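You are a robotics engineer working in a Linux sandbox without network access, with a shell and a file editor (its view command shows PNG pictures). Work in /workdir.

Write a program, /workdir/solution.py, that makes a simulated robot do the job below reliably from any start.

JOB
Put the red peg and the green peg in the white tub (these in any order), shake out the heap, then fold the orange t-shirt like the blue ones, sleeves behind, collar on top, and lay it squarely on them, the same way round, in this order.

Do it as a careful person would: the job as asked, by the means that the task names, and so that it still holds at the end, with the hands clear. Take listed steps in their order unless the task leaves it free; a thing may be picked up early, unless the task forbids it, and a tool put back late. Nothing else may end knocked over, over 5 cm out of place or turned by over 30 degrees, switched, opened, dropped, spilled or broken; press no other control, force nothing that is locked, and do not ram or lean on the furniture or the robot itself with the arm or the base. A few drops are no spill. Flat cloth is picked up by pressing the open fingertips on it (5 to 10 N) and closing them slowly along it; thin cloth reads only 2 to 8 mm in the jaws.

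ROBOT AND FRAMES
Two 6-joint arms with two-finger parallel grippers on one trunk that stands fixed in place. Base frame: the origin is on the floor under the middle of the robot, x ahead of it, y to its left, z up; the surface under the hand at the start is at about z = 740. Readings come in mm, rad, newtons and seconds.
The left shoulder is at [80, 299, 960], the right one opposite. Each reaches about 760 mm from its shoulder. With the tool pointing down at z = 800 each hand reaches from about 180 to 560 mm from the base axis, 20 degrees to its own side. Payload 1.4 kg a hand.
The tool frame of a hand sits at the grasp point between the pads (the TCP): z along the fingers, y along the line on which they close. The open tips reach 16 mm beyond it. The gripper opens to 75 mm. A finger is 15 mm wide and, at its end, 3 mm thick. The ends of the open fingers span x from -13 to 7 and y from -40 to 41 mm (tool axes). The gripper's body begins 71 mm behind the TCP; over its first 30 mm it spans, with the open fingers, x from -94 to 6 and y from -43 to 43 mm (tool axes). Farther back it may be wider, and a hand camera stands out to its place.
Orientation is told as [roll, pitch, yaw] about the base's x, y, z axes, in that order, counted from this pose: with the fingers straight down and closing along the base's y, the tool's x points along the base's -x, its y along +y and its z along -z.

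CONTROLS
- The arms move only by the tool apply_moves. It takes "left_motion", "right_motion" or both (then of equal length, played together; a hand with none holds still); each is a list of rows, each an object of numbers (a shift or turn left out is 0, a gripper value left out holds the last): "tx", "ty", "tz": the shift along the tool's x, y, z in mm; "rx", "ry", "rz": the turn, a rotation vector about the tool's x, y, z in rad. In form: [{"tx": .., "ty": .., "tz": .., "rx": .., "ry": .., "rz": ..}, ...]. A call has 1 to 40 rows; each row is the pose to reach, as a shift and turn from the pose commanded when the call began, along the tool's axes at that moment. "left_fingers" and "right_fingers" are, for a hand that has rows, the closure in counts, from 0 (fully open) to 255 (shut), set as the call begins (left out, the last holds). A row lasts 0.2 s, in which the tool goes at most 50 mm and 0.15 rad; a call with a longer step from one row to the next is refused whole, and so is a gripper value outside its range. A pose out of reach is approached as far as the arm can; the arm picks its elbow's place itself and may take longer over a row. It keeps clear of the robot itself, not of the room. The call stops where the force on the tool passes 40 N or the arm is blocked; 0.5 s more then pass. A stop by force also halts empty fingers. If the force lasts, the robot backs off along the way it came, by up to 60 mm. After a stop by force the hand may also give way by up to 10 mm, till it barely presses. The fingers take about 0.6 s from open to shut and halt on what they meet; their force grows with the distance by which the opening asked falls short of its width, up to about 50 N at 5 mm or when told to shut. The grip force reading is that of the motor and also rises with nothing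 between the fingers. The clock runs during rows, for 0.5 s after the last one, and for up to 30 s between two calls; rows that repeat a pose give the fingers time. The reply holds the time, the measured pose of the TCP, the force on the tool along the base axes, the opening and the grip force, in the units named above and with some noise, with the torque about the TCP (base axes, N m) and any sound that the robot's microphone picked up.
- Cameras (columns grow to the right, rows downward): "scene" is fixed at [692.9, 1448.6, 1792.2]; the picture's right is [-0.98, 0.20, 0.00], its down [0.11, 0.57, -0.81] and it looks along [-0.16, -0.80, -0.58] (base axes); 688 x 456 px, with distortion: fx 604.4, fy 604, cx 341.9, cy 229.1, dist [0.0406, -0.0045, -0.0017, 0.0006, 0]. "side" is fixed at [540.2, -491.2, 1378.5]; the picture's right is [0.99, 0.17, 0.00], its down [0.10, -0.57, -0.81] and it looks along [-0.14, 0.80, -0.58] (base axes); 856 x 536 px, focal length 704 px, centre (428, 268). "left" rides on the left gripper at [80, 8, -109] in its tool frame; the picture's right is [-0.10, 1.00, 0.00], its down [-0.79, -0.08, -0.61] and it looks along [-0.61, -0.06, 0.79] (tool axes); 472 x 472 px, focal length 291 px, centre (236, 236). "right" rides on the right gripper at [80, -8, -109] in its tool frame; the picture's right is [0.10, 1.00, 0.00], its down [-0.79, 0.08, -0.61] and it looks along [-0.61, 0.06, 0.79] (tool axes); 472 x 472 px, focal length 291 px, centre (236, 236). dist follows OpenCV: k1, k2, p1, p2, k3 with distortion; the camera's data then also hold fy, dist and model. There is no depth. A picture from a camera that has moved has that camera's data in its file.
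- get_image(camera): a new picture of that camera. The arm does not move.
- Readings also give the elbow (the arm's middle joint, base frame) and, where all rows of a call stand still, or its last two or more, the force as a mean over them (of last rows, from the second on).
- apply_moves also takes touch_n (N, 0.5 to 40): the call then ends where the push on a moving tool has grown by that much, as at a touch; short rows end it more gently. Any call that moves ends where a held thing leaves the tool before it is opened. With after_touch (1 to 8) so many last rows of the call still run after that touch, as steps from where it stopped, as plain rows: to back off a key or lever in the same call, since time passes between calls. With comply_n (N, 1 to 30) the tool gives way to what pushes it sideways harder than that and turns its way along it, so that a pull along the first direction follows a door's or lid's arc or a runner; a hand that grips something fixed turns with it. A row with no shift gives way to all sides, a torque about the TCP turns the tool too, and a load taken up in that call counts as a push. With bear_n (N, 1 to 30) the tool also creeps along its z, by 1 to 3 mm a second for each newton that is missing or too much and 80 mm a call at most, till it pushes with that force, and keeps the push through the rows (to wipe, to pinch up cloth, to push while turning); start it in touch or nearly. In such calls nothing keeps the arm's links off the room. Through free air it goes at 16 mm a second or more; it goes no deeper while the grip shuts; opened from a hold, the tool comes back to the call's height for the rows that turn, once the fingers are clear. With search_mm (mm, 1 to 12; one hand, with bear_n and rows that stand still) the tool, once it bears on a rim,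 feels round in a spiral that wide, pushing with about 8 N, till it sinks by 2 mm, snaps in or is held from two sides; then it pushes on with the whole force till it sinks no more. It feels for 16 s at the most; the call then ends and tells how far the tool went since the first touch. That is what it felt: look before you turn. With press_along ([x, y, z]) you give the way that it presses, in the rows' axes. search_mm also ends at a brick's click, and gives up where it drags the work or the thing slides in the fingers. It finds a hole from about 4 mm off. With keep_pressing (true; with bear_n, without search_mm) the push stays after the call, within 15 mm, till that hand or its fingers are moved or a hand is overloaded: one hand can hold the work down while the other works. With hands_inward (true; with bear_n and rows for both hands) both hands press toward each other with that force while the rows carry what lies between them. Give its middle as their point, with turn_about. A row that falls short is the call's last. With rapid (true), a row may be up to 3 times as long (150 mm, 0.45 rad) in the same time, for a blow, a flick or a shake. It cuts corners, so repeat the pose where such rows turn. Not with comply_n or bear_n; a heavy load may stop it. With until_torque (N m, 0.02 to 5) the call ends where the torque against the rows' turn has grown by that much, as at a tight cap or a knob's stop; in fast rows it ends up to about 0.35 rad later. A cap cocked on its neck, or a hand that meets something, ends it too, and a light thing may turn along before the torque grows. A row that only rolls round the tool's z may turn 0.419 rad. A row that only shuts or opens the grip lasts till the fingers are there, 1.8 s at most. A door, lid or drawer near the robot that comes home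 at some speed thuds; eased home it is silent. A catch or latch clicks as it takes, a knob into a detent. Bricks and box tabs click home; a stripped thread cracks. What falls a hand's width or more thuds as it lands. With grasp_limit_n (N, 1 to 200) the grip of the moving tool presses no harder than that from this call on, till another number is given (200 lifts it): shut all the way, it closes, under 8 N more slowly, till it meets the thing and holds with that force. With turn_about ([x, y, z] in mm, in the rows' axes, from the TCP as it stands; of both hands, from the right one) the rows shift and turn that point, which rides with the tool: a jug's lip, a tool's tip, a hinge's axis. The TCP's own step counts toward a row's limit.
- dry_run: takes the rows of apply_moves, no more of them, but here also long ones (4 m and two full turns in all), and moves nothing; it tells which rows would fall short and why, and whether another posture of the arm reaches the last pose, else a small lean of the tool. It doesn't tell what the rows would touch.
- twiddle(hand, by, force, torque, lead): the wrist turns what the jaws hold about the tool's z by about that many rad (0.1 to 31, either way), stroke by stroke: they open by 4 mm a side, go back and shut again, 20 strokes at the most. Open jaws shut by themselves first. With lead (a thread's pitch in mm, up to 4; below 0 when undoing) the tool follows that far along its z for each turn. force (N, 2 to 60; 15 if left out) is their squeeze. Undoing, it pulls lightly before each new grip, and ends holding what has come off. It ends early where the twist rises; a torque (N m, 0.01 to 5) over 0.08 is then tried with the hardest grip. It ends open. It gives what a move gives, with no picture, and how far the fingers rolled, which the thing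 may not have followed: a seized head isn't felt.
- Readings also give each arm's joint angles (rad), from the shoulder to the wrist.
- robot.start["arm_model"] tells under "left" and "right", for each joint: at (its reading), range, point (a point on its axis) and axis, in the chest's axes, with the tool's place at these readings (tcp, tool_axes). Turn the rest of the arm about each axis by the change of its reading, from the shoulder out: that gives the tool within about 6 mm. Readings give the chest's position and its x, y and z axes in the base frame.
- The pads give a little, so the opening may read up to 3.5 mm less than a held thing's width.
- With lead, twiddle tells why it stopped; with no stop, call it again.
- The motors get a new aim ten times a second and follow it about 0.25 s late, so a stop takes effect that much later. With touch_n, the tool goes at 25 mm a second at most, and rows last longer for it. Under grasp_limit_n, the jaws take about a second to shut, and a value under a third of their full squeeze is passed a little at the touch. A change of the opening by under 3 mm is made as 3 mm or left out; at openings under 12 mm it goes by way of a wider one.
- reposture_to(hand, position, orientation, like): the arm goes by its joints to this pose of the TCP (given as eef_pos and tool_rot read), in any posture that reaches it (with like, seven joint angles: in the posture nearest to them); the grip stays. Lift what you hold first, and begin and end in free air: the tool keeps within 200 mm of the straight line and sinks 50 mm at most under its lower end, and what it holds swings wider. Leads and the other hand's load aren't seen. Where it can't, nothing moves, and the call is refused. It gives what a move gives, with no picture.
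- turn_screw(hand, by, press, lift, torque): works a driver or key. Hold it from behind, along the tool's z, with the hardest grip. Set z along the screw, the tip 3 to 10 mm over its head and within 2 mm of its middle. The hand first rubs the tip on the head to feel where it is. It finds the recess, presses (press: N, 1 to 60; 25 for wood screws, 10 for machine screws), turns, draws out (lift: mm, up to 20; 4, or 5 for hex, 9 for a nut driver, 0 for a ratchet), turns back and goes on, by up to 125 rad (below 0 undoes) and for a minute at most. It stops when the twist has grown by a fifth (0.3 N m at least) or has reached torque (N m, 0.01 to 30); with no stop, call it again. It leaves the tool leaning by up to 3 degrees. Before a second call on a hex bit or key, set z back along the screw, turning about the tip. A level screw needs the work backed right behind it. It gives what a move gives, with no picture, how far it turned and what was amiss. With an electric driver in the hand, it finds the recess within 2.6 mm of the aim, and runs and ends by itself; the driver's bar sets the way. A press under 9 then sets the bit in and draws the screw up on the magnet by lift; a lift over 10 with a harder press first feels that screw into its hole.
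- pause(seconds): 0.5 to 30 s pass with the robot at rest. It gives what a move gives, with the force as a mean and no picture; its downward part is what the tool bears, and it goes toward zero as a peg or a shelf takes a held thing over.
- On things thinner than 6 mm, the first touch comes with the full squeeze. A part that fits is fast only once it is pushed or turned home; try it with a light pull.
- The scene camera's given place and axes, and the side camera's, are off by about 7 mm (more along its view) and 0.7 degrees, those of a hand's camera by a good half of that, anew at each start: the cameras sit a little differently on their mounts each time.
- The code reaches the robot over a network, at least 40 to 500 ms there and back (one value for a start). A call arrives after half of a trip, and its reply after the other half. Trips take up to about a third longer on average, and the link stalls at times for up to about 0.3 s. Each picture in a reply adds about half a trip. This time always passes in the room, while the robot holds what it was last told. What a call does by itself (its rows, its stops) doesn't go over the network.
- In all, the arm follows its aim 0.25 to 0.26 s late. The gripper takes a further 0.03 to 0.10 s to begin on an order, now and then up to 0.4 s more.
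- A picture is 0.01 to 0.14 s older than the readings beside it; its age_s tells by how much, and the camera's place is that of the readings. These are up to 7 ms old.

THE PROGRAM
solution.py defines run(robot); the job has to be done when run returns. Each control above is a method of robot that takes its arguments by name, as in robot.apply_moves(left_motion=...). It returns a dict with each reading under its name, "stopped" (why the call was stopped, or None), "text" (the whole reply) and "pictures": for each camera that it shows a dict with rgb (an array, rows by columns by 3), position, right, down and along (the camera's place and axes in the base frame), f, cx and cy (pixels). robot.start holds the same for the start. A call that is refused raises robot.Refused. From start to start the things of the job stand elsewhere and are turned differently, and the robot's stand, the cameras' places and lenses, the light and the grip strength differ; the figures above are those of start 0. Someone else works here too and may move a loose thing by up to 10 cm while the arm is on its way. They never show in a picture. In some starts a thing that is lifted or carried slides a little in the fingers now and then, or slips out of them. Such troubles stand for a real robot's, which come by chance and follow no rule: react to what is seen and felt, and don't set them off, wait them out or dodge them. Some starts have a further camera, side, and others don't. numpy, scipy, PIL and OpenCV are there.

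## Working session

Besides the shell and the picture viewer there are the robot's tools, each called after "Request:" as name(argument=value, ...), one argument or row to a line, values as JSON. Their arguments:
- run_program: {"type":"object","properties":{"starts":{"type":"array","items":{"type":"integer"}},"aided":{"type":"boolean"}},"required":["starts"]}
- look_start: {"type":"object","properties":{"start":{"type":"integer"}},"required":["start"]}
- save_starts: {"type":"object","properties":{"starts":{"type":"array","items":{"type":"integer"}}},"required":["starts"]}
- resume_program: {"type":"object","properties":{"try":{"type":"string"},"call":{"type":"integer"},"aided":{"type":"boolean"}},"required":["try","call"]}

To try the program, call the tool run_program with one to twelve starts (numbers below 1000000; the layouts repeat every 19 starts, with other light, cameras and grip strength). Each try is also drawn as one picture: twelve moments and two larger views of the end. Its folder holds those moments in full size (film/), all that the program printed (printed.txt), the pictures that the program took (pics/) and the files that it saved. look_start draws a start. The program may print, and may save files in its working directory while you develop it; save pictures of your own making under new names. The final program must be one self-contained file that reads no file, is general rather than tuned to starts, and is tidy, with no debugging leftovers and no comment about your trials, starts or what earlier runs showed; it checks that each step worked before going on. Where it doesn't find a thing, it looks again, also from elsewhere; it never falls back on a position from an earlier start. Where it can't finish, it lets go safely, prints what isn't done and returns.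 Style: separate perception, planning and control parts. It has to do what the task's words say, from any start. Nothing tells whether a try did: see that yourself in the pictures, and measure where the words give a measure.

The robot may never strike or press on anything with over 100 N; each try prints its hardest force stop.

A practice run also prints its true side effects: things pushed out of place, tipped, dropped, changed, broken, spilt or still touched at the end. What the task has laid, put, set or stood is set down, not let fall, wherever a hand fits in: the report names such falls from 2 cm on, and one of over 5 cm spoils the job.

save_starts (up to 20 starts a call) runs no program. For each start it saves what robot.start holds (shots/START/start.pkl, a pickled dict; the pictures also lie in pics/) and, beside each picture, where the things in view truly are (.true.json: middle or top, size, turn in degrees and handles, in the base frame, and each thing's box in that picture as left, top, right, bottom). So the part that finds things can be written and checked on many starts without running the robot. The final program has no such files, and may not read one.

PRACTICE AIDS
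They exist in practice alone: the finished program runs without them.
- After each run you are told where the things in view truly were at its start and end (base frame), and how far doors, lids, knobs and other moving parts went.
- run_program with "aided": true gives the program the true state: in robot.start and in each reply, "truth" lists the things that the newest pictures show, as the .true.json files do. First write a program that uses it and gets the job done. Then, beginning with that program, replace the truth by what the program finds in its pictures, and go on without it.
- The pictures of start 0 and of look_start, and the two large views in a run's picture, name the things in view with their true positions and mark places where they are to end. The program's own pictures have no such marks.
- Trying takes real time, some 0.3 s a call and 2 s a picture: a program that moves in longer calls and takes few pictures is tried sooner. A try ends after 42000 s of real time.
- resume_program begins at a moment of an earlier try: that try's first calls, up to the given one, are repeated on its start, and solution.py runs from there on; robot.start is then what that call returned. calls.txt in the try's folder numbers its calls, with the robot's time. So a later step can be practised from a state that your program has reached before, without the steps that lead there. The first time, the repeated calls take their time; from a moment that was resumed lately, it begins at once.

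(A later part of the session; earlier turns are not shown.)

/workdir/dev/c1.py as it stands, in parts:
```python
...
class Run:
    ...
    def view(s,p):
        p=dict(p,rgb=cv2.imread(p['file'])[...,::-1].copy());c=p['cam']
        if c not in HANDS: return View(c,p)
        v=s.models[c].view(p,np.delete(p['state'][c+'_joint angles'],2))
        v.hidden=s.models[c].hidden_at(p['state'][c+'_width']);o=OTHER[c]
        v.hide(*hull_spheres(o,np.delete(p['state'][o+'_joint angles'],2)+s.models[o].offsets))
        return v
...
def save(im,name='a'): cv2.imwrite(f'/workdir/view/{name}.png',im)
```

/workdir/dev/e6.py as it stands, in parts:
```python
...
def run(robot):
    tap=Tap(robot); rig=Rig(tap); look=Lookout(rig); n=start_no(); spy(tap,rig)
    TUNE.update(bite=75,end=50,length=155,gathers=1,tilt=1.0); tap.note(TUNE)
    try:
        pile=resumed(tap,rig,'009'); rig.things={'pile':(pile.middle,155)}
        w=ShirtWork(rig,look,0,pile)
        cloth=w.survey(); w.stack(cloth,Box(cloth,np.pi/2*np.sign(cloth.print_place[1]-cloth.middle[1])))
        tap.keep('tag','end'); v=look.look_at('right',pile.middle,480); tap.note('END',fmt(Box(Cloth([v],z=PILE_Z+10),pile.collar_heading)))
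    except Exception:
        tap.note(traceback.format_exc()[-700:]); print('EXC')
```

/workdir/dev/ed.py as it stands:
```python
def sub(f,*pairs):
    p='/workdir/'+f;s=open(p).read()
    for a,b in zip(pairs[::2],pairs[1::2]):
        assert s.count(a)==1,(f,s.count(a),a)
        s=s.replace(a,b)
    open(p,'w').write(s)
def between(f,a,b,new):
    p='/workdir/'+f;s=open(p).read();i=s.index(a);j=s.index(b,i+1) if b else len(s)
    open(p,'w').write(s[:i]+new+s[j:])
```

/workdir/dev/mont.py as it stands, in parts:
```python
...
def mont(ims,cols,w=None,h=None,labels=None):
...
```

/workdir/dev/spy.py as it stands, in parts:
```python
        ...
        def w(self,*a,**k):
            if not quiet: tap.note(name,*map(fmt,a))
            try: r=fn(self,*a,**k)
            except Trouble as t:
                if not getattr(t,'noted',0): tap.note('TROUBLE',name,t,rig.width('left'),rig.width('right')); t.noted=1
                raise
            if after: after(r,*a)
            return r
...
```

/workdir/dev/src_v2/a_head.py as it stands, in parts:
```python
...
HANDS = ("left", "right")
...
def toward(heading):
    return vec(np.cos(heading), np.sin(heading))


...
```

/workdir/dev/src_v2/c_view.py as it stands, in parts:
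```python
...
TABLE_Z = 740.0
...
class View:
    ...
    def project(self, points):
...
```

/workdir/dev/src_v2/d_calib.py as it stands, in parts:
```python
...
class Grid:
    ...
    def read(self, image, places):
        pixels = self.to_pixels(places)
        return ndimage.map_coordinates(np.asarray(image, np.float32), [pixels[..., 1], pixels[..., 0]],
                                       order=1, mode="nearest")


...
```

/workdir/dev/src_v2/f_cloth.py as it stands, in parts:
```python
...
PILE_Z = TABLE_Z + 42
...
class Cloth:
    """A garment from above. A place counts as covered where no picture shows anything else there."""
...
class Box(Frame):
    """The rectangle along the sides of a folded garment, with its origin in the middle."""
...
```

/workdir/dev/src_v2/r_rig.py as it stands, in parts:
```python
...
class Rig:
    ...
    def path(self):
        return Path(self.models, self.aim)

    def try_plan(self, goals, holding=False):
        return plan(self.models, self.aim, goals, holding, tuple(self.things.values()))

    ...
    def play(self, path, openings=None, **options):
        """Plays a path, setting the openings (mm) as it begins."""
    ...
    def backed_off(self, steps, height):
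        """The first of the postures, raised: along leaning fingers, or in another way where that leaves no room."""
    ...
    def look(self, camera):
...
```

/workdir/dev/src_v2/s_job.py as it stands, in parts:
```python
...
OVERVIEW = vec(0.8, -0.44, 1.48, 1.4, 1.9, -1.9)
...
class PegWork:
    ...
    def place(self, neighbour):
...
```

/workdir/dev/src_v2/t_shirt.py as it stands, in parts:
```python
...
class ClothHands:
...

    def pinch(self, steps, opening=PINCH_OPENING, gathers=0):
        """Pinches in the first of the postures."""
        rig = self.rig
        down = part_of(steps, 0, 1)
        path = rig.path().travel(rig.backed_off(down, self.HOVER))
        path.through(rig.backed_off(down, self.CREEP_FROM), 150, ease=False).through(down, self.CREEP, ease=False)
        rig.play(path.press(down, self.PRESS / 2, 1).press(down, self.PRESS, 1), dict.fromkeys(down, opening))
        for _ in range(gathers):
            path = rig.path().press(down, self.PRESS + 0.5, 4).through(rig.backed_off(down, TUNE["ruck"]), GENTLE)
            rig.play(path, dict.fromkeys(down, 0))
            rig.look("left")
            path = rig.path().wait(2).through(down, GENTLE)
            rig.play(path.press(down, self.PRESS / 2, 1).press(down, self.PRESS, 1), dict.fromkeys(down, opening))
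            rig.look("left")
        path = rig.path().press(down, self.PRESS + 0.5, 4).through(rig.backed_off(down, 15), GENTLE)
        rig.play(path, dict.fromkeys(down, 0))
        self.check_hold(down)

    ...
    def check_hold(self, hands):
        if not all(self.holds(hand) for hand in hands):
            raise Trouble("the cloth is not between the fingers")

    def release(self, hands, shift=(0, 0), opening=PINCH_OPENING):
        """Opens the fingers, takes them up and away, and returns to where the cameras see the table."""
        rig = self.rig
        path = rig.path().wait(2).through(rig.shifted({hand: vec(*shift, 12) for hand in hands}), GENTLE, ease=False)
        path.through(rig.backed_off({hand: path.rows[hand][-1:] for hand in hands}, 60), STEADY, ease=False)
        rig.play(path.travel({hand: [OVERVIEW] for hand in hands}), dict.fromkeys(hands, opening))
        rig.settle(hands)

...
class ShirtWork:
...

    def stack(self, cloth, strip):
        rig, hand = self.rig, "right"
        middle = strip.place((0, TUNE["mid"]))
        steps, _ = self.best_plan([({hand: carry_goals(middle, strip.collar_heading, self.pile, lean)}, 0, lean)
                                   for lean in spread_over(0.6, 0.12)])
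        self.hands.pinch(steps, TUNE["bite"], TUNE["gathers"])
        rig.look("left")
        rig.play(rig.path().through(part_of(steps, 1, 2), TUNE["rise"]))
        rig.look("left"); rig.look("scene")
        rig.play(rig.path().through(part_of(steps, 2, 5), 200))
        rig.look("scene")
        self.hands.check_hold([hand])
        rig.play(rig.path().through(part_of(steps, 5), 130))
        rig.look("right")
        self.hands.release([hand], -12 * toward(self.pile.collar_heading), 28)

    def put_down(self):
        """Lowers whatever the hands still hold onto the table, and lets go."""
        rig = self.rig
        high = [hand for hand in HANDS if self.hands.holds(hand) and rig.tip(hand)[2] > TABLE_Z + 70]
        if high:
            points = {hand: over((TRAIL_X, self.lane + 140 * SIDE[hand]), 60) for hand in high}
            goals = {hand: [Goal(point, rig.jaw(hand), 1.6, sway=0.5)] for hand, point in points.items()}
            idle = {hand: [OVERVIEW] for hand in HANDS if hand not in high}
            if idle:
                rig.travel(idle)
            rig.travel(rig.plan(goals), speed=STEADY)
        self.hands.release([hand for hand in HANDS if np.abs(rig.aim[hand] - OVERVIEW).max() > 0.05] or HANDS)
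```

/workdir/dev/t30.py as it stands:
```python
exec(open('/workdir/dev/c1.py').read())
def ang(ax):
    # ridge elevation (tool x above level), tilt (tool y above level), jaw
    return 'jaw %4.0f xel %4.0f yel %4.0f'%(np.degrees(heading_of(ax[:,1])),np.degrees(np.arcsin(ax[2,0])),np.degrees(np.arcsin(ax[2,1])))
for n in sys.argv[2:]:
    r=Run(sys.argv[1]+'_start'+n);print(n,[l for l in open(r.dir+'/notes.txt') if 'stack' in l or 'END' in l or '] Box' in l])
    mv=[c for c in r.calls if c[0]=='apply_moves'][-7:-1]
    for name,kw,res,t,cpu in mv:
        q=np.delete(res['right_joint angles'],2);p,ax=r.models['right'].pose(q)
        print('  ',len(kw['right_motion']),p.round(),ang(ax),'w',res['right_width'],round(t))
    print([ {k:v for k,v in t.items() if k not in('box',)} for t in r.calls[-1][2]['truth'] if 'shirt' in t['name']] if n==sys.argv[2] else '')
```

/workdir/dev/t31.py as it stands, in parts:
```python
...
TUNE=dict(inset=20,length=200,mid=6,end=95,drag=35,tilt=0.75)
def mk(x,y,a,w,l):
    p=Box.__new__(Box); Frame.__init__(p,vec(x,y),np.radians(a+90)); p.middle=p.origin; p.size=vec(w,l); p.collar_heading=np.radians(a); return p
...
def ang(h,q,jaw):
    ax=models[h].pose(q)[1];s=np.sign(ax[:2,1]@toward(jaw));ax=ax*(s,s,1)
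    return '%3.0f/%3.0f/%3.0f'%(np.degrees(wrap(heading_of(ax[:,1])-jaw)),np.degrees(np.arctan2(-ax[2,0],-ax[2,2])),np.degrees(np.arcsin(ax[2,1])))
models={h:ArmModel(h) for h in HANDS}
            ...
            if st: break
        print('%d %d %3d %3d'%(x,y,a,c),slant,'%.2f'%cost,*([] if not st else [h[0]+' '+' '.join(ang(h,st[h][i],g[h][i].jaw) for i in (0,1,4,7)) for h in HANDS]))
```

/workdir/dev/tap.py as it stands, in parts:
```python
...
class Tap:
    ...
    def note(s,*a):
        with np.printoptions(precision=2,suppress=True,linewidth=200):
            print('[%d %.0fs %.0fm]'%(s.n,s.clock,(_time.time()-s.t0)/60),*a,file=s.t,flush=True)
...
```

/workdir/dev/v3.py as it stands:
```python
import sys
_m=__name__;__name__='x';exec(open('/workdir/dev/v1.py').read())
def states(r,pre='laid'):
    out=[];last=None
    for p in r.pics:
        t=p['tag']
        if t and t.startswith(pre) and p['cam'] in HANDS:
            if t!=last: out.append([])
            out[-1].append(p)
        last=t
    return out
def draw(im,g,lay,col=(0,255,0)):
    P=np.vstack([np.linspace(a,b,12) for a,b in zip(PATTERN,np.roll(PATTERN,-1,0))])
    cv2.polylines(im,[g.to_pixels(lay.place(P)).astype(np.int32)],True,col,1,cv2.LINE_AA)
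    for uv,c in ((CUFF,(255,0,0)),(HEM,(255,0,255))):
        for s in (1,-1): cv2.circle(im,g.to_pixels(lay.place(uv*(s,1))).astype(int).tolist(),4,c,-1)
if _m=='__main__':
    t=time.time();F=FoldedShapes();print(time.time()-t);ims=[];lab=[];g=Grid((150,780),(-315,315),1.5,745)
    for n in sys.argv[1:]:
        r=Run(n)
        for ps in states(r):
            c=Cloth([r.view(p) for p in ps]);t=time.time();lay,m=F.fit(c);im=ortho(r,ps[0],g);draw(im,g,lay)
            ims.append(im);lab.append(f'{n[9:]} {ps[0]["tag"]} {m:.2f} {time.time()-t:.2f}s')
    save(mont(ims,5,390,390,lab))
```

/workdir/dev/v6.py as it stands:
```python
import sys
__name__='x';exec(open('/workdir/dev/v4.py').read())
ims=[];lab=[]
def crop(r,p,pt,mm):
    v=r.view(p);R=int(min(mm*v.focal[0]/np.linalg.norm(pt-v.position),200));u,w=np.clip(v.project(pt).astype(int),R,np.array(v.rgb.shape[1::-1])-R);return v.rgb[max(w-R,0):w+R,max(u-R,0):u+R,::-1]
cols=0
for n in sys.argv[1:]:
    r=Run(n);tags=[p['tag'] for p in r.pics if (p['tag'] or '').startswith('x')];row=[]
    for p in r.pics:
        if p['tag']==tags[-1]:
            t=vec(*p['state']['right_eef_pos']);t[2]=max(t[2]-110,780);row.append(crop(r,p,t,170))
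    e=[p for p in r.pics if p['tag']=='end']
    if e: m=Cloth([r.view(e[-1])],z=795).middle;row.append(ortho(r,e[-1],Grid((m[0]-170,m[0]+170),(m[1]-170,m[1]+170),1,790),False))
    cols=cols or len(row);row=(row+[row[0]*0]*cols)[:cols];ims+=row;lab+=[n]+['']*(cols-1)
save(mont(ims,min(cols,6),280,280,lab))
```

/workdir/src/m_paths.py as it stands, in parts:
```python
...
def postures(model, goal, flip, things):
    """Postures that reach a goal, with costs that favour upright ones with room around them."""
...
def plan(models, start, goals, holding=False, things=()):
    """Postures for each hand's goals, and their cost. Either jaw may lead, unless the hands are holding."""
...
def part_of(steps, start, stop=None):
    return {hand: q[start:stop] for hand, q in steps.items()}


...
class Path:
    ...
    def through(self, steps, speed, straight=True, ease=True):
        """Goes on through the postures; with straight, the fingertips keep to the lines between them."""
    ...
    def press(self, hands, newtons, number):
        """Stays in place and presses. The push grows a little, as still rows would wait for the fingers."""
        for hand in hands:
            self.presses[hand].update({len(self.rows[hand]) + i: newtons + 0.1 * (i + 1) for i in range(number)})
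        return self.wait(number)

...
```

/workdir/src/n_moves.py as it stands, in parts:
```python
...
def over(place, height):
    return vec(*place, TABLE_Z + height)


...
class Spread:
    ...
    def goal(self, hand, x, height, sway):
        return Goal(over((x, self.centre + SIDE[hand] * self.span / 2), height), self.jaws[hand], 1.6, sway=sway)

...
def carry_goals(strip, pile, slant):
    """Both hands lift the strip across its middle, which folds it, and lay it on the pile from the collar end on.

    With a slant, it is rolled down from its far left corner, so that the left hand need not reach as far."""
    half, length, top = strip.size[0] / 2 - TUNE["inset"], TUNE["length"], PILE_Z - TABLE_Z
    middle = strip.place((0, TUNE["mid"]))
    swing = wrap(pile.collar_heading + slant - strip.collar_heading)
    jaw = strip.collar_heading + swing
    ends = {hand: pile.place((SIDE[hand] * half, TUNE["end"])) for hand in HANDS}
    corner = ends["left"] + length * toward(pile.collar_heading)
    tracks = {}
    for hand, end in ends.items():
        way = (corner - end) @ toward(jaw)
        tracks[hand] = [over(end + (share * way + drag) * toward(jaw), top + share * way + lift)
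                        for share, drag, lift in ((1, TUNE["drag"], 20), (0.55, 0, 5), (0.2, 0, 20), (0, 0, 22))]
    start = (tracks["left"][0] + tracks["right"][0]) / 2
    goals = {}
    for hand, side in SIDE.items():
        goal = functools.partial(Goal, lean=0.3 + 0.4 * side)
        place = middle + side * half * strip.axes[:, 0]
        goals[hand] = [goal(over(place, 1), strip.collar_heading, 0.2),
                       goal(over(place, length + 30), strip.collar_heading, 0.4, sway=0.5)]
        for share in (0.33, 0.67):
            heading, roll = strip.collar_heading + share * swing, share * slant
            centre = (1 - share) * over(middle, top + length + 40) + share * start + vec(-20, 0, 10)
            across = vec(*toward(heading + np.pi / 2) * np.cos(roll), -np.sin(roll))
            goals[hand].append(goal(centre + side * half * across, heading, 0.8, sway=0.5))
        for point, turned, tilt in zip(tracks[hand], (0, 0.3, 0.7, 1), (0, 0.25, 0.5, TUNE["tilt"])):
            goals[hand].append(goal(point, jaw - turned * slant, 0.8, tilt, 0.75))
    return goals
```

```bash
cd /workdir && python3 - <<'E'
import sys;sys.path.insert(0,'dev')
from ed import *
sub('src/n_moves.py','''heading, 0.8, sway=0.5))''','''heading, 0.6, 0.25, 1.0))''','''zip(tracks[hand], (0, 0.3, 0.7, 1), (0, 0.25, 0.5, TUNE["tilt"])):
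            goals[hand].append(goal(point, jaw - turned * slant, 0.8, tilt, 0.75))''','''zip(tracks[hand], (0, 0.3, 0.7, 1), (0.5, 0.5, 0.75, TUNE["tilt"])):
            goals[hand].append(goal(point, jaw - turned * slant, 0.6, tilt, 1.0))''')
between('dev/t31.py','P=[]','def ang','''P={}
for f in sorted(glob.glob('/workdir/runs/*/notes.txt')):
    l=[l for l in open(f) if '] Box' in l]
    if l: v=list(map(float,re.findall(r'-?[\\d.]+',l[0].split('Box')[1])[:5]));P[int(f.split('start')[1].split('/')[0])%19]=(v[0]+7,v[1],v[4])
P=list(P.values());print(len(P))
def where(g,pile):
    for k in range(1,9):
        if not plan(models,{h:OVERVIEW for h in HANDS},{h:g[h][:k] for h in HANDS},False,((pile.middle,155),))[0]:
            return k-1,[[len(postures(models[h],g[h][k-1],f,((pile.middle,155),))[0]) for f in (0,np.pi)] for h in HANDS]
''')
sub('dev/t31.py','[] if not st','where(g,pile) if not st')
E
time python3 dev/t31.py 19 460
```

```text
19
477 -399  -7  90 0.45 1.25 l  11/ 22/ -0  11/ 45/ -0 -11/ 45/ 57 -11/ 37/ 57 r   0/ 23/  0   0/ 30/ 14   0/  0/ 43   0/-15/ 43
477 -399  -7 -90 0.45 1.36 l   0/-23/ -0  11/-15/ 29 -11/ 45/ 57 -11/ 37/ 57 r -11/-23/  0 -11/-30/ -0   0/  8/ 43   0/-15/ 43
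477 -405  18  90 0.15 1.51 l  11/ 22/ -0  11/ 45/ -0   0/ 45/ 72 -34/ 53/ 57 r   0/ 23/  0   0/ 30/ 14   0/  7/ 43   0/ -8/ 43
477 -405  18 -90 0.15 1.56 l   0/-23/ -0  11/-15/ 29 -23/ 45/ 57 -34/ 53/ 57 r -11/-23/  0 -11/-30/ -0   0/ 22/ 29   0/ -7/ 43
469 -343  -1  90 0.15 1.32 l  11/ 22/ -0  11/ 45/ -0   0/ 45/ 72 -11/ 45/ 57 r   0/ 23/  0   0/ 30/ 14   0/ 15/ 29   0/-15/ 43
469 -343  -1 -90 0.15 1.53 l   0/-23/ -0  11/-15/ 29   0/ 45/ 72 -11/ 45/ 57 r -11/-23/  0 -11/-30/ -0 -11/  0/ 29   0/-15/ 43
454 -323 -17  90 0.15 1.41 l  11/ 22/ -0  11/ 45/ -0   0/ 30/ 86  -0/ 38/ 43 r   0/ 23/  0   0/ 30/ 14   0/-15/ 29  11/ -0/ 29
454 -323 -17 -90 0.15 1.66 l   0/-23/ -0  11/-15/ 29   0/ 30/ 86   0/ 37/ 43 r -11/-23/  0 -11/-30/ -0   0/  0/ 29  11/ -0/ 29
458 -368  -6  90 0.15 1.40 l  11/ 22/ -0  11/ 45/ -0   0/ 37/ 86 -11/ 45/ 57 r   0/ 23/  0   0/ 30/ 14   0/  8/ 29   0/-15/ 43
458 -368  -6 -90 0.15 1.67 l   0/-23/ -0  11/-15/ 29   0/ 37/ 86 -11/ 45/ 57 r -11/-23/  0 -11/-30/ -0   0/  7/ 29   0/-15/ 43
452 -376   0  90 0.15 1.31 l  11/ 22/ -0  11/ 45/ -0   0/ 37/ 72 -23/ 37/ 43 r   0/ 23/  0   0/ 30/ 14   0/  8/ 29   0/ -8/ 43
452 -376   0 -90 0.15 1.51 l   0/-23/ -0  11/-15/ 29   0/ 45/ 72 -23/ 38/ 43 r -11/-23/  0 -11/-30/ -0   0/  7/ 29  -0/ -8/ 43
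457 -352 -23  90 0.45 1.23 l  11/ 22/ -0  11/ 45/ -0  11/ 60/ 57   0/ 37/ 43 r   0/ 23/  0   0/ 30/ 14   0/ 15/ 29  11/ -0/ 29
457 -352 -23 -90 0.45 1.46 l   0/-23/ -0  11/-15/ 29  11/ 60/ 57  -0/ 37/ 43 r -11/-23/  0 -11/-30/ -0 -11/ -0/ 29  11/ -0/ 29
507 -389  26  90 0 1.52 l  11/ 22/ -0  11/ 45/ -0   0/ 52/ 72 -34/ 53/ 57 r   0/ 23/  0   0/ 30/ 14   0/  7/ 43   0/ -7/ 43
507 -389  26 -90 0 1.61 l   0/-23/ -0  11/-15/ 29   0/ 52/ 72 -34/ 53/ 57 r -11/-23/  0 -11/-30/ -0   0/  7/ 43   0/ -7/ 43
494 -390 -25  90 0.6 inf 4 [[0, 0], [510, 356]]
494 -390 -25 -90 0.6 inf 4 [[0, 0], [510, 356]]
460 -402  30  90 0.6 inf 5 [[99, 0], [708, 95]]
460 -402  30 -90 0.6 inf 5 [[99, 0], [708, 95]]
485 -412  17  90 0.15 1.46 l  11/ 22/ -0  11/ 45/ -0   0/ 52/ 72 -34/ 45/ 57 r   0/ 23/  0   0/ 30/ 14   0/  7/ 43   0/ -7/ 43
485 -412  17 -90 0.15 1.56 l   0/-23/ -0  11/-15/ 29   0/ 53/ 72 -34/ 45/ 57 r -11/-23/  0 -11/-30/ -0   0/  7/ 43   0/ -7/ 43
457 -374 -14  90 0.3 1.32 l  11/ 22/ -0  11/ 45/ -0  23/ 60/ 72 -11/ 38/ 43 r   0/ 23/  0   0/ 30/ 14   0/ 15/ 29   0/ -7/ 29
457 -374 -14 -90 0.3 1.55 l   0/-23/ -0  11/-15/ 29  23/ 60/ 72 -11/ 38/ 43 r -11/-23/  0 -11/-30/ -0   0/ -0/ 43   0/ -7/ 29
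486 -389  30  90 0.6 inf 6 [[41, 0], [491, 88]]
486 -389  30 -90 0.6 inf 6 [[41, 0], [491, 88]]
462 -373   9  90 0 1.35 l  11/ 22/ -0  11/ 45/ -0  11/ 60/ 72 -23/ 52/ 57 r   0/ 23/  0   0/ 30/ 14   0/  7/ 29   0/-15/ 43
462 -373   9 -90 0 1.55 l   0/-23/ -0  11/-15/ 29  11/ 60/ 72 -23/ 52/ 57 r -11/-23/  0 -11/-30/ -0   0/  7/ 29   0/-15/ 43
491 -358 -14  90 0.45 1.22 l  11/ 22/ -0  11/ 45/ -0   0/ 53/ 57 -11/ 38/ 43 r   0/ 23/  0   0/ 30/ 14   0/ -8/ 43   0/-15/ 29
491 -358 -14 -90 0.45 1.39 l   0/-23/ -0  11/-15/ 29  -0/ 45/ 57 -11/ 38/ 43 r -11/-23/  0 -11/-30/ -0   0/ -0/ 43   0/ -7/ 29
477 -374   9  90 0.15 1.35 l  11/ 22/ -0  11/ 45/ -0   0/ 45/ 72 -23/ 45/ 57 r   0/ 23/  0   0/ 30/ 14   0/  0/ 43  -0/-15/ 43
477 -374   9 -90 0.15 1.50 l   0/-23/ -0  11/-15/ 29 -11/ 60/ 72 -23/ 45/ 57 r -11/-23/  0 -11/-30/ -0   0/  8/ 43   0/ -8/ 43
475 -357   6  90 0 1.39 l  11/ 22/ -0  11/ 45/ -0  -0/ 37/ 86 -23/ 45/ 57 r   0/ 23/  0   0/ 30/ 14   0/  7/ 29   0/-15/ 43
475 -357   6 -90 0 1.66 l   0/-23/ -0  11/-15/ 29  -0/ 37/ 86 -23/ 45/ 57 r -11/-23/  0 -11/-30/ -0   0/  8/ 29   0/-15/ 43
464 -377  -4  90 0.3 1.24 l  11/ 22/ -0  11/ 45/ -0  -0/ 60/ 57 -11/ 45/ 57 r   0/ 23/  0   0/ 30/ 14   0/ -8/ 43   0/-15/ 43
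464 -377  -4 -90 0.3 1.42 l   0/-23/ -0  11/-15/ 29  -0/ 60/ 57 -11/ 45/ 57 r -11/-23/  0 -11/-30/ -0   0/  0/ 43   0/-15/ 43
490 -435  16  90 0.6 inf 7 [[0, 0], [461, 95]]
490 -435  16 -90 0.6 inf 7 [[0, 0], [461, 95]]
real	0m20.362s
user	0m20.489s
sys	0m0.064s
```

```bash
cd /workdir && cp dev/src_v2/t_shirt.py src/ && python3 - <<'E'
import sys;sys.path.insert(0,'dev')
from ed import *
between('src/t_shirt.py','        for _ in range(gathers)','        path = rig.path().press(down, self.PRESS + 0.5, 4).through(rig.backed_off(down, 15)','')
sub('src/t_shirt.py',', gathers=0','')
between('src/t_shirt.py','    def stack(','    def put_down','''    def stack(self, cloth, strip):
        rig = self.rig
        for slant in (0.0, 0.15, 0.3, 0.45, 0.6):
            steps, _ = rig.try_plan(carry_goals(strip, self.pile, slant))
            if steps:
                break
        rig.robot.note("slant", slant)
        self.hands.pinch(steps, TUNE["bite"])
        rig.play(rig.path().through(part_of(steps, 1, 2), TUNE["rise"]))
        rig.look("scene")
        rig.play(rig.path().through(part_of(steps, 2, 5), 150))
        rig.look("scene")
        self.hands.check_hold(HANDS)
        rig.play(rig.path().through(part_of(steps, 5), 110))
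        rig.look("scene"); rig.look("right"); rig.look("left")
        self.hands.release(HANDS, -12 * toward(self.pile.collar_heading), 28)

''')
sub('dev/e6.py','TUNE.update(bite=75,end=50,length=155,gathers=1,tilt=1.0)','TUNE.update(bite=44,inset=20,end=95,drag=35)')
E
dev/build.sh dev/spy.py dev/e6.py
```

```text
(no output)
```

Request:
resume_program(
  try="009_start31",
  call=86,
  aided=true,
)

```text
start 31: the program ran to its end; ended at 215 s after 18 calls; force stops 0; side effects: none; picture: runs/012_start31/film.png
truly, at the start (base frame, mm): red peg middle [469.0, 265.0, 748.0], turned -109.0 degrees; peg tub top [533.0, 414.0, 744.0], turned -75.0 degrees; green peg middle [571.0, 254.0, 748.0], turned -70.0 degrees; orange t-shirt middle [582.0, -11.0, 767.0], its own corners (two of the hem, then the upper outer ends) [[598.0, -42.0, 745.0], [603.0, -15.0, 741.0], [671.0, 49.0, 741.0], [486.0, -34.0, 742.0]], the middle of its top edge [570.0, 34.0, 743.0], 22% lying open; white tub middle [533.0, 414.0, 763.0], turned -75.0 degrees
truly, at the end (base frame, mm): red peg middle [540.0, 429.0, 752.0], turned -177.0 degrees; peg tub top [539.0, 415.0, 744.0], turned -81.0 degrees; green peg middle [546.0, 398.0, 752.0], turned -172.0 degrees; orange t-shirt middle [421.0, -366.0, 788.0], its own corners (two of the hem, then the upper outer ends) [[398.0, -301.0, 761.0], [534.0, -382.0, 785.0], [542.0, -370.0, 783.0], [484.0, -339.0, 788.0]], the middle of its top edge [537.0, -312.0, 780.0], 29% lying open; folded blue t-shirt middle [481.0, -399.0, 771.0], turned -97.0 degrees; folded blue t-shirt middle [490.0, -414.0, 750.0], turned -99.0 degrees
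```

```bash
cd /workdir; cat runs/012_start31/notes.txt; python3 dev/v6.py 012_start31; python3 dev/t30.py 012 31 | tail -1 | cut -c1-400
```

```text
[0 174s 0m] {'end': 95, 'drag': 35, 'tilt': 0.75, 'rounds': 5, 'back': 0, 'lay': 0.8, 'width': 170, 'pleat': 40, 'mid': 6, 'bite': 44, 'peel': 0, 'length': 200, 'ruck': 30, 'gathers': 0, 'rise': 130, 'inset': 20}
[5 178s 0m] S1 Cloth(723 sun) (0.47, 779.0)
[5 178s 0m] stack Cloth(723 sun) Box([487. -34.] [178. 434.] 90 over 6 fill 0.94)
[5 178s 0m] slant 0.45
[7 187s 1m]   pinched ('l', [418, -42], 'jaw', -78, 'w', 5.5) ('r', [556, -39], 'jaw', 91, 'w', 3.2)
[18 214s 6m] END Box([ 438. -369.] [194. 236.] 0 over 6 fill 0.85)
[{'name': 'orange t-shirt', 'centre': [421.0, -366.0, 788.0], 'corners': [[520.0, -279.0, 755.0], [289.0, -340.0, 773.0], [359.0, -451.0, 800.0], [549.0, -468.0, 783.0]], 'top_z': 820.0, 'own_corners': [[398.0, -301.0, 761.0], [534.0, -382.0, 785.0], [542.0, -370.0, 783.0], [484.0, -339.0, 788.0]], 'lies_open': 0.29, 'neck': [537.0, -312.0, 780.0]}, {'name': 'folded blue t-shirt', 'centre': [481.0
```

View /workdir/view/a.png

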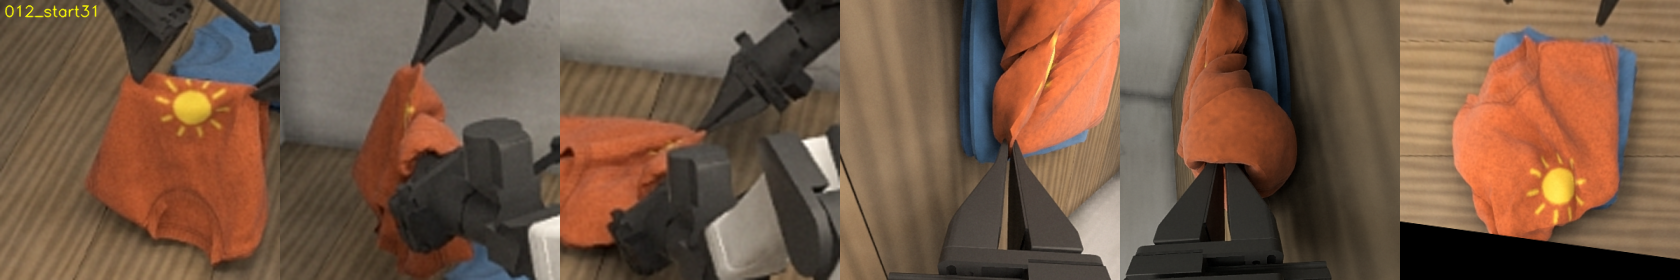

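```bash
cd /workdir; ls runs/009_start31/pics | grep side; for n in 25 26 30; do ls runs/009_start$n/pics | grep -c side; done; ls runs/012_start31/film; cat > dev/t32.py <<'E'
exec(open('/workdir/dev/c1.py').read())
r=Run(sys.argv[1]);p=[p for p in r.pics if p['cam']=='scene'][0];v=r.view(p);print(v.position)
uv=v.project(np.array([[x,y,z] for x in (330,680) for y in (-480,220) for z in (740,1020)]));a=np.maximum(uv.min(0),0).astype(int);b=uv.max(0).astype(int)
fs=sorted(glob.glob(r.dir+'/film/*'));fs=[fs[int(i)] for i in sys.argv[2:]]
save(mont([cv2.imread(f)[a[1]:b[1],a[0]:b[0]] for f in fs],4,420,420,[f[-10:] for f in fs]))
E
python3 dev/t32.py 012_start31 2 3 4 5 6 7 8 9
```

```text
000_side.json
000_side.png
2
2
2
00_173s.png
01_173s.png
02_185s.png
03_185s.png
04_191s.png
05_191s.png
06_199s.png
07_199s.png
08_204s.png
09_204s.png
10_215s.png
11_215s.png
[ 228.9 1034.7 1703.7]
```

View /workdir/view/a.png

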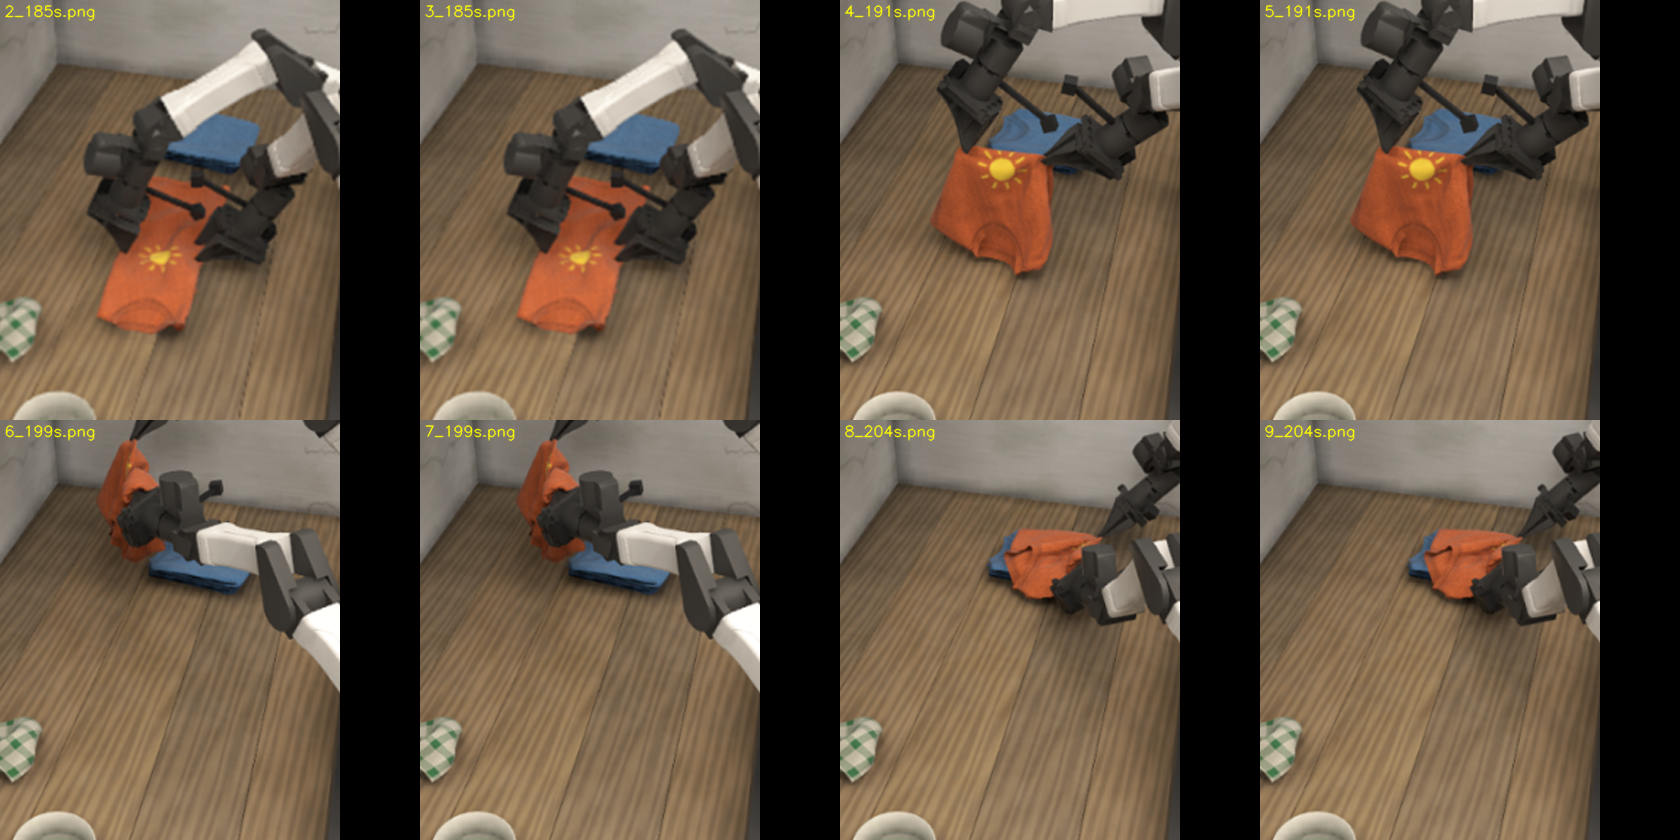

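```bash
cd /workdir && python3 - <<'E'
import sys;sys.path.insert(0,'dev')
from ed import *
sub('src/n_moves.py','TUNE["length"], PILE_Z - TABLE_Z','TUNE["length"], TUNE["top"]','lean=0.3 + 0.4 * side','lean=0.3 + 0.2 * side','(0.5, 0.5, 0.75, TUNE["tilt"])','(0, 0.25, 0.5, TUNE["tilt"])','goal(over(place, 1), strip.collar_heading, 0.2)','goal(over(place, 1), strip.collar_heading, 0.1)')
sub('src/t_shirt.py','''TUNE["rise"]))
        rig.look("scene")''','''TUNE["rise"]))
        rig.look("scene"); rig.look("side")''','''150))
        rig.look("scene")''','''150))
        rig.look("scene"); rig.look("side")''','''rig.look("scene"); rig.look("right"); rig.look("left")''','rig.look("side")')
sub('dev/e6.py','TUNE.update(bite=44,inset=20,end=95,drag=35)','TUNE.update(bite=56,inset=30,end=95,drag=45,top=0,tilt=0.6)',
 "        w=ShirtWork","        pile.origin=pile.middle=pile.place((215,10))\n        w=ShirtWork",'z=PILE_Z+10','z=752+TUNE["top"]')
sub('dev/v6.py',"m=Cloth([r.view(e[-1])],z=795).middle;","z=[t for t in e[-1]['truth'] if 'orange' in t['name']][0]['centre'][2] if e[-1]['truth'] else 795;m=Cloth([r.view(e[-1])],z=z).middle;",",1,790)",",1,z)")
E
dev/build.sh dev/spy.py dev/e6.py; cat > dev/last.sh <<'E'
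#!/bin/sh
cd /workdir; d=$(ls runs | tail -1); tail -n +2 runs/$d/notes.txt | cut -c1-220; python3 dev/v6.py $d
E
chmod +x dev/last.sh
```

```text
(no output)
```

Request:
resume_program(
  try="009_start31",
  call=86,
  aided=true,
)

```text
start 31: the program ran to its end; ended at 179 s after 5 calls; force stops 0; side effects: none; picture: runs/013_start31/film.png
truly, at the start (base frame, mm): red peg middle [469.0, 265.0, 748.0], turned -109.0 degrees; peg tub top [533.0, 414.0, 744.0], turned -75.0 degrees; green peg middle [571.0, 254.0, 748.0], turned -70.0 degrees; orange t-shirt middle [582.0, -11.0, 767.0], its own corners (two of the hem, then the upper outer ends) [[598.0, -42.0, 745.0], [603.0, -15.0, 741.0], [671.0, 49.0, 741.0], [486.0, -34.0, 742.0]], the middle of its top edge [570.0, 34.0, 743.0], 22% lying open; white tub middle [533.0, 414.0, 763.0], turned -75.0 degrees
truly, at the end (base frame, mm): red peg middle [540.0, 429.0, 752.0], turned -177.0 degrees; peg tub top [539.0, 415.0, 744.0], turned -81.0 degrees; green peg middle [546.0, 398.0, 752.0], turned -172.0 degrees; orange t-shirt middle [475.0, -26.0, 749.0], its own corners (two of the hem, then the upper outer ends) [[456.0, -245.0, 742.0], [521.0, -247.0, 742.0], [407.0, 70.0, 742.0], [521.0, 73.0, 746.0]], the middle of its top edge [468.0, 174.0, 742.0], 47% lying open
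EXC
```

```bash
/workdir/dev/last.sh
```

```text
[5 178s 0m] S1 Cloth(723 sun) (0.47, 779.0)
[5 178s 0m] stack Cloth(723 sun) Box([495. -34.] [176. 434.] 88 over 11 fill 0.95)
[5 178s 0m] slant 0.6
[5 178s 0m]              ~~~~~~~^^^^^^^^^^^^^^^^^^^^^^^^^^^^^^^^^^^^^^^^^^^^^^^^^^^^^^^^^^^^^^^^^^^^^^^^
  File "solution.py", line 1708, in w
    try: r=fn(self,*a,**k)
           ~~^^^^^^^^^^^^^
  File "solution.py", line 1636, in stack
    self.hands.pinch(steps, TUNE["bite"])
    ~~~~~~~~~~~~~~~~^^^^^^^^^^^^^^^^^^^^^
  File "solution.py", line 1708, in w
    try: r=fn(self,*a,**k)
           ~~^^^^^^^^^^^^^
  File "solution.py", line 1495, in pinch
    down = part_of(steps, 0, 1)
  File "solution.py", line 931, in part_of
    return {hand: q[start:stop] for hand, q in steps.items()}
                                               ^^^^^^^^^^^
AttributeError: 'NoneType' object has no attribute 'items'
Traceback (most recent call last):
  File "/workdir/dev/v6.py", line 10, in <module>
    if p['tag']==tags[-1]:
                 ~~~~^^^^
IndexError: list index out of range
```

View /workdir/view/a.png

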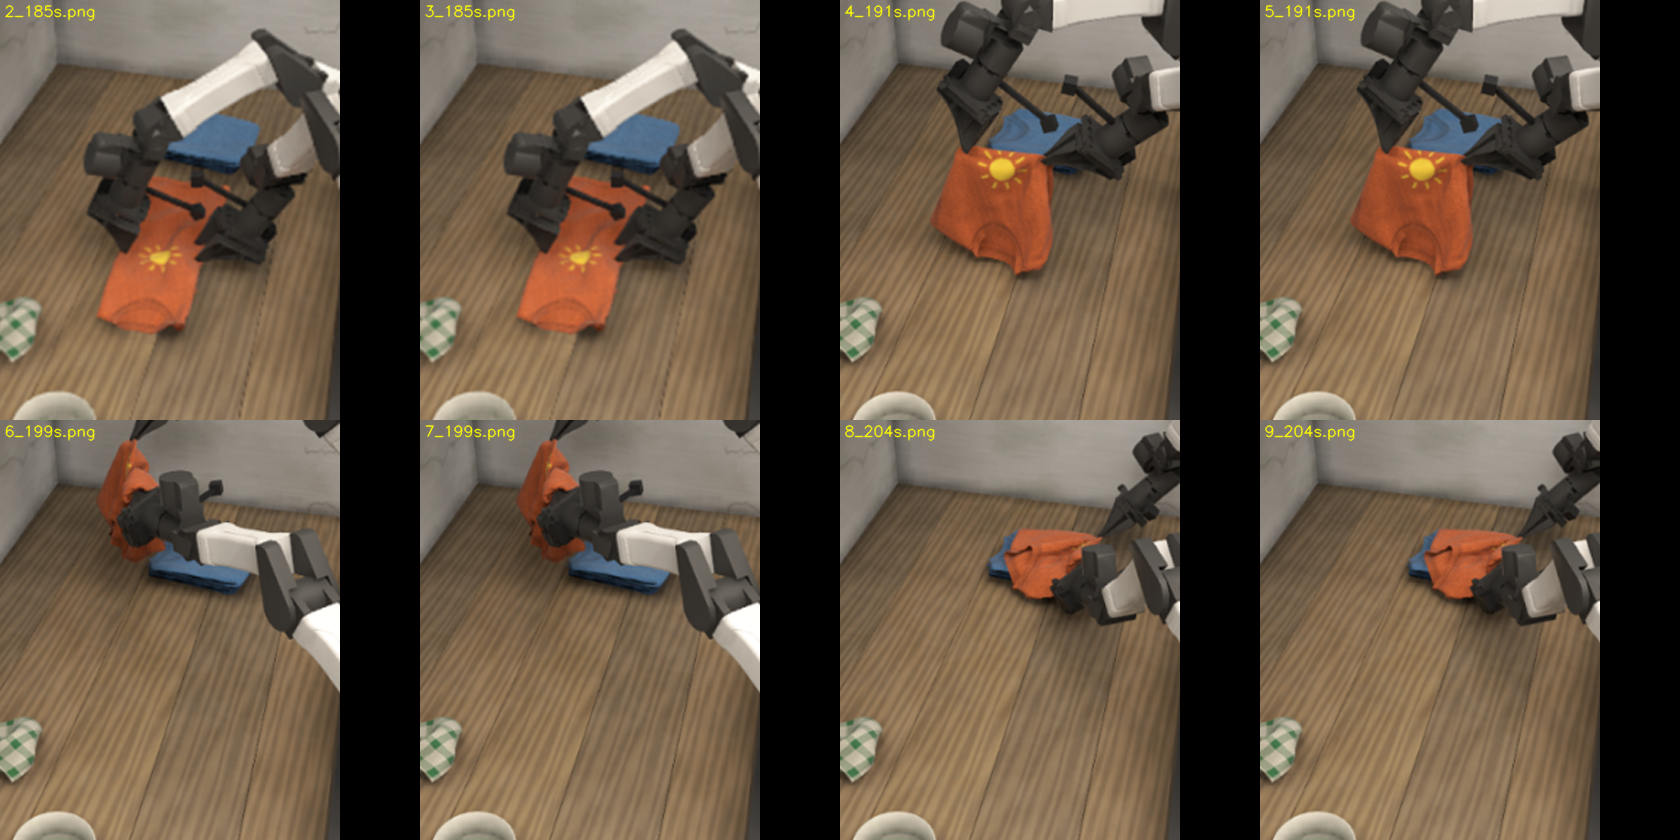

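```bash
cd /workdir; cat > dev/t33.py <<'E'
__name__='x';exec(open('/workdir/dev/v4.py').read())
for n in sys.argv[1:]:
    r=Run(n);ps=states(r,'s')[-1];T=[t for p in ps for t in p['truth'] if 'orange' in t['name']][0]
    print(n,'true',T['centre'],'neck',T['neck'][:2],'hem',np.mean(T['own_corners'][:2],0)[:2],'pinch',[p[1][:2].round() for p in r.kept.get('pinch',[])[-1:]])
    for p in ps:
        c=Cloth([r.view(p)]);b=Box(c,np.pi/2);print('   ',p['cam'],b.origin.round(),b.size.round(),np.degrees(b.collar_heading).round(),'sun',c.print_place.round(),r.view(p).joints,r.view(p).position.round())
E
python3 dev/t33.py 009_start25 009_start26 009_start30 009_start31 010_start31 011_start31 009_start35
```

```text
009_start25 true [476.0, 17.0, 748.0] neck [483.0, 207.0] hem [ 466.  -204.5] pinch [array([486., -10.])]
    left [485.   4.] [168. 416.] 93.0 sun [491.  34.] [ 0.81 -0.43  1.47  1.4   1.9  -1.9 ] [ 284.  255. 1333.]
    right [486.  -4.] [179. 427.] 89.0 sun [491.  41.] [ 0.79 -0.44  1.48  1.39  1.89 -1.92] [ 267. -266. 1340.]
009_start26 true [480.0, -9.0, 748.0] neck [482.0, -203.0] hem [490.5 209. ] pinch [array([491.,  11.])]
    left [486.  27.] [173. 404.] 87.0 sun [494. -34.] [ 0.79 -0.44  1.48  1.39  1.89 -1.9 ] [ 269.  259. 1347.]
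    right [488.  16.] [164. 437.] 87.0 sun [492. -27.] [ 0.81 -0.44  1.48  1.39  1.9  -1.9 ] [ 271. -257. 1341.]
009_start30 true [476.0, -23.0, 748.0] neck [475.0, 171.0] hem [ 464.5 -243. ] pinch [array([471., -42.])]
    left [483. -33.] [164. 424.] 93.0 sun [498.  -7.] [ 0.8  -0.44  1.48  1.4   1.89 -1.9 ] [ 286.  257. 1333.]
    right [471. -39.] [171. 420.] 93.0 sun [491.   5.] [ 0.8  -0.44  1.48  1.4   1.9  -1.9 ] [ 277. -271. 1335.]
009_start31 true [475.0, -26.0, 749.0] neck [468.0, 174.0] hem [ 488.5 -246. ] pinch [array([494., -40.])]
    left [492. -33.] [169. 427.] 92.0 sun [494.  -7.] [ 0.8  -0.44  1.47  1.4   1.89 -1.9 ] [ 259.  260. 1350.]
    right [488. -34.] [178. 435.] 90.0 sun [493.  -4.] [ 0.8  -0.44  1.48  1.4   1.9  -1.9 ] [ 275. -252. 1334.]
010_start31 true [475.0, -26.0, 749.0] neck [468.0, 174.0] hem [ 488.5 -246. ] pinch [array([487., -40.])]
    left [493. -30.] [168. 426.] 92.0 sun [495.  -6.] [ 0.81 -0.43  1.48  1.4   1.91 -1.9 ] [ 262.  257. 1347.]
    right [487. -34.] [178. 435.] 91.0 sun [493.  -4.] [ 0.8  -0.44  1.48  1.4   1.9  -1.9 ] [ 275. -251. 1334.]
011_start31 true [475.0, -26.0, 749.0] neck [468.0, 174.0] hem [ 488.5 -246. ] pinch [array([494., -40.])]
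    left [493. -30.] [168. 425.] 92.0 sun [494.  -7.] [ 0.81 -0.43  1.48  1.4   1.91 -1.89] [ 262.  257. 1347.]
    right [487. -34.] [178. 434.] 91.0 sun [492.  -4.] [ 0.8  -0.44  1.48  1.4   1.9  -1.9 ] [ 274. -251. 1334.]
009_start35 true [467.0, -6.0, 749.0] neck [471.0, 190.0] hem [ 426.  -213.5] pinch [array([464., -24.])]
    left [481. -14.] [164. 429.] 94.0 sun [490.  18.] [ 0.8  -0.44  1.49  1.39  1.9  -1.9 ] [ 289.  242. 1328.]
    right [467. -22.] [206. 422.] 94.0 sun [492.  19.] [ 0.8  -0.44  1.48  1.39  1.9  -1.9 ] [ 282. -255. 1329.]
```

```bash
cd /workdir; mkdir -p dev/src_two && cp src/* dev/src_two/ && cp dev/src_v2/* src/ && python3 - <<'E'
import sys;sys.path.insert(0,'dev')
from ed import *
sub('dev/e6.py','TUNE.update(bite=56,inset=30,end=95,drag=45,top=0,tilt=0.6)','TUNE.update(bite=75,end=85,drag=45,top=42,length=195,mid=0)',
 "        pile.origin=pile.middle=pile.place((215,10))\n","",'w.stack(cloth,Box(cloth,np.pi/2*np.sign(cloth.print_place[1]-cloth.middle[1])))','b=Box(cloth,np.pi/2*np.sign(cloth.print_place[1]-cloth.middle[1])); b.origin[0]=476; b.collar_heading=1.6; w.stack(cloth,b)')
sub('src/t_shirt.py','''TUNE["gathers"])
        rig.look("left")''','TUNE["gathers"])','rig.look("left"); rig.look("scene")','rig.look("left"); rig.look("scene"); rig.look("side")','''        rig.look("right")\n''','')
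E
dev/build.sh dev/spy.py dev/e6.py
```

```text
(no output)
```

Request:
resume_program(
  try="009_start31",
  call=86,
  aided=true,
)

```text
start 31: the program ran to its end; ended at 207 s after 17 calls; force stops 0; side effects: none; picture: runs/014_start31/film.png
truly, at the start (base frame, mm): red peg middle [469.0, 265.0, 748.0], turned -109.0 degrees; peg tub top [533.0, 414.0, 744.0], turned -75.0 degrees; green peg middle [571.0, 254.0, 748.0], turned -70.0 degrees; orange t-shirt middle [582.0, -11.0, 767.0], its own corners (two of the hem, then the upper outer ends) [[598.0, -42.0, 745.0], [603.0, -15.0, 741.0], [671.0, 49.0, 741.0], [486.0, -34.0, 742.0]], the middle of its top edge [570.0, 34.0, 743.0], 22% lying open; white tub middle [533.0, 414.0, 763.0], turned -75.0 degrees
truly, at the end (base frame, mm): red peg middle [540.0, 429.0, 752.0], turned -177.0 degrees; peg tub top [539.0, 415.0, 744.0], turned -81.0 degrees; green peg middle [546.0, 398.0, 752.0], turned -172.0 degrees; orange t-shirt middle [505.0, -400.0, 805.0], its own corners (two of the hem, then the upper outer ends) [[552.0, -335.0, 783.0], [535.0, -375.0, 783.0], [601.0, -461.0, 770.0], [602.0, -324.0, 780.0]], the middle of its top edge [573.0, -416.0, 804.0], 22% lying open; folded blue t-shirt middle [481.0, -399.0, 771.0], turned -97.0 degrees; folded blue t-shirt middle [490.0, -414.0, 750.0], turned -99.0 degrees
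```

```bash
/workdir/dev/last.sh
```

```text
[5 178s 0m] S1 Cloth(726 sun) (0.47, 779.0)
[5 178s 0m] stack Cloth(726 sun) Box([476. -35.] [177. 435.] 91 over 7 fill 0.94)
[7 186s 1m]   pinched ('r', [476, -35], 'jaw', 92, 'w', 4.3)
[17 206s 4m] END Box([ 512. -410.] [166. 234.] 15 over 21 fill 0.78)
```

View /workdir/view/a.png

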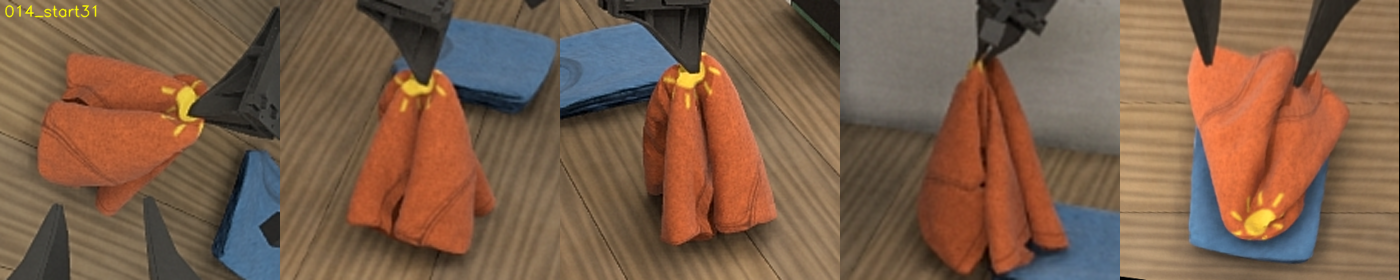

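```bash
cd /workdir; cp dev/src_two/* src/ && python3 - <<'E'
import sys;sys.path.insert(0,'dev')
from ed import *
sub('dev/e6.py','TUNE.update(bite=75,end=85,drag=45,top=42,length=195,mid=0)','TUNE.update(bite=56,inset=22,end=95,drag=45,top=0,tilt=0.6)',
 "        w=ShirtWork","        pile.origin=pile.middle=pile.place((215,10))\n        w=ShirtWork",'b.origin[0]=476; b.collar_heading=1.6','b.origin[0]=484')
sub('src/n_moves.py','strip.collar_heading, 0.1)','strip.collar_heading, 0.2)')
E
dev/build.sh dev/spy.py dev/e6.py; cat > dev/t34.py <<'E'
__name__='x';exec(open('/workdir/dev/t31.py').read())
models=Run('009_start31').models
for inset in (20,22,25,30):
  TUNE.update(top=0,tilt=0.6,drag=45,inset=inset)
  real=mk(470,-399,-7,174,212);pile=mk(*real.place((215,10)),-7,174,212)
  g=carry_goals(mk(484,-34,90,176,430),pile,0);st,cost=plan(models,{h:OVERVIEW for h in HANDS},g,False,((real.middle,155),))
  print(inset,cost,*(where(g,real) if not st else [h[0]+' '+' '.join(ang(h,st[h][i],g[h][i].jaw) for i in range(8)) for h in HANDS]),sep='\n')
E
python3 dev/t34.py
```

```text
19
20
inf
0
[[15, 0], [9, 0]]
22
inf
0
[[15, 0], [9, 0]]
25
inf
0
[[15, 0], [9, 0]]
30
inf
0
[[15, 0], [10, 0]]
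```

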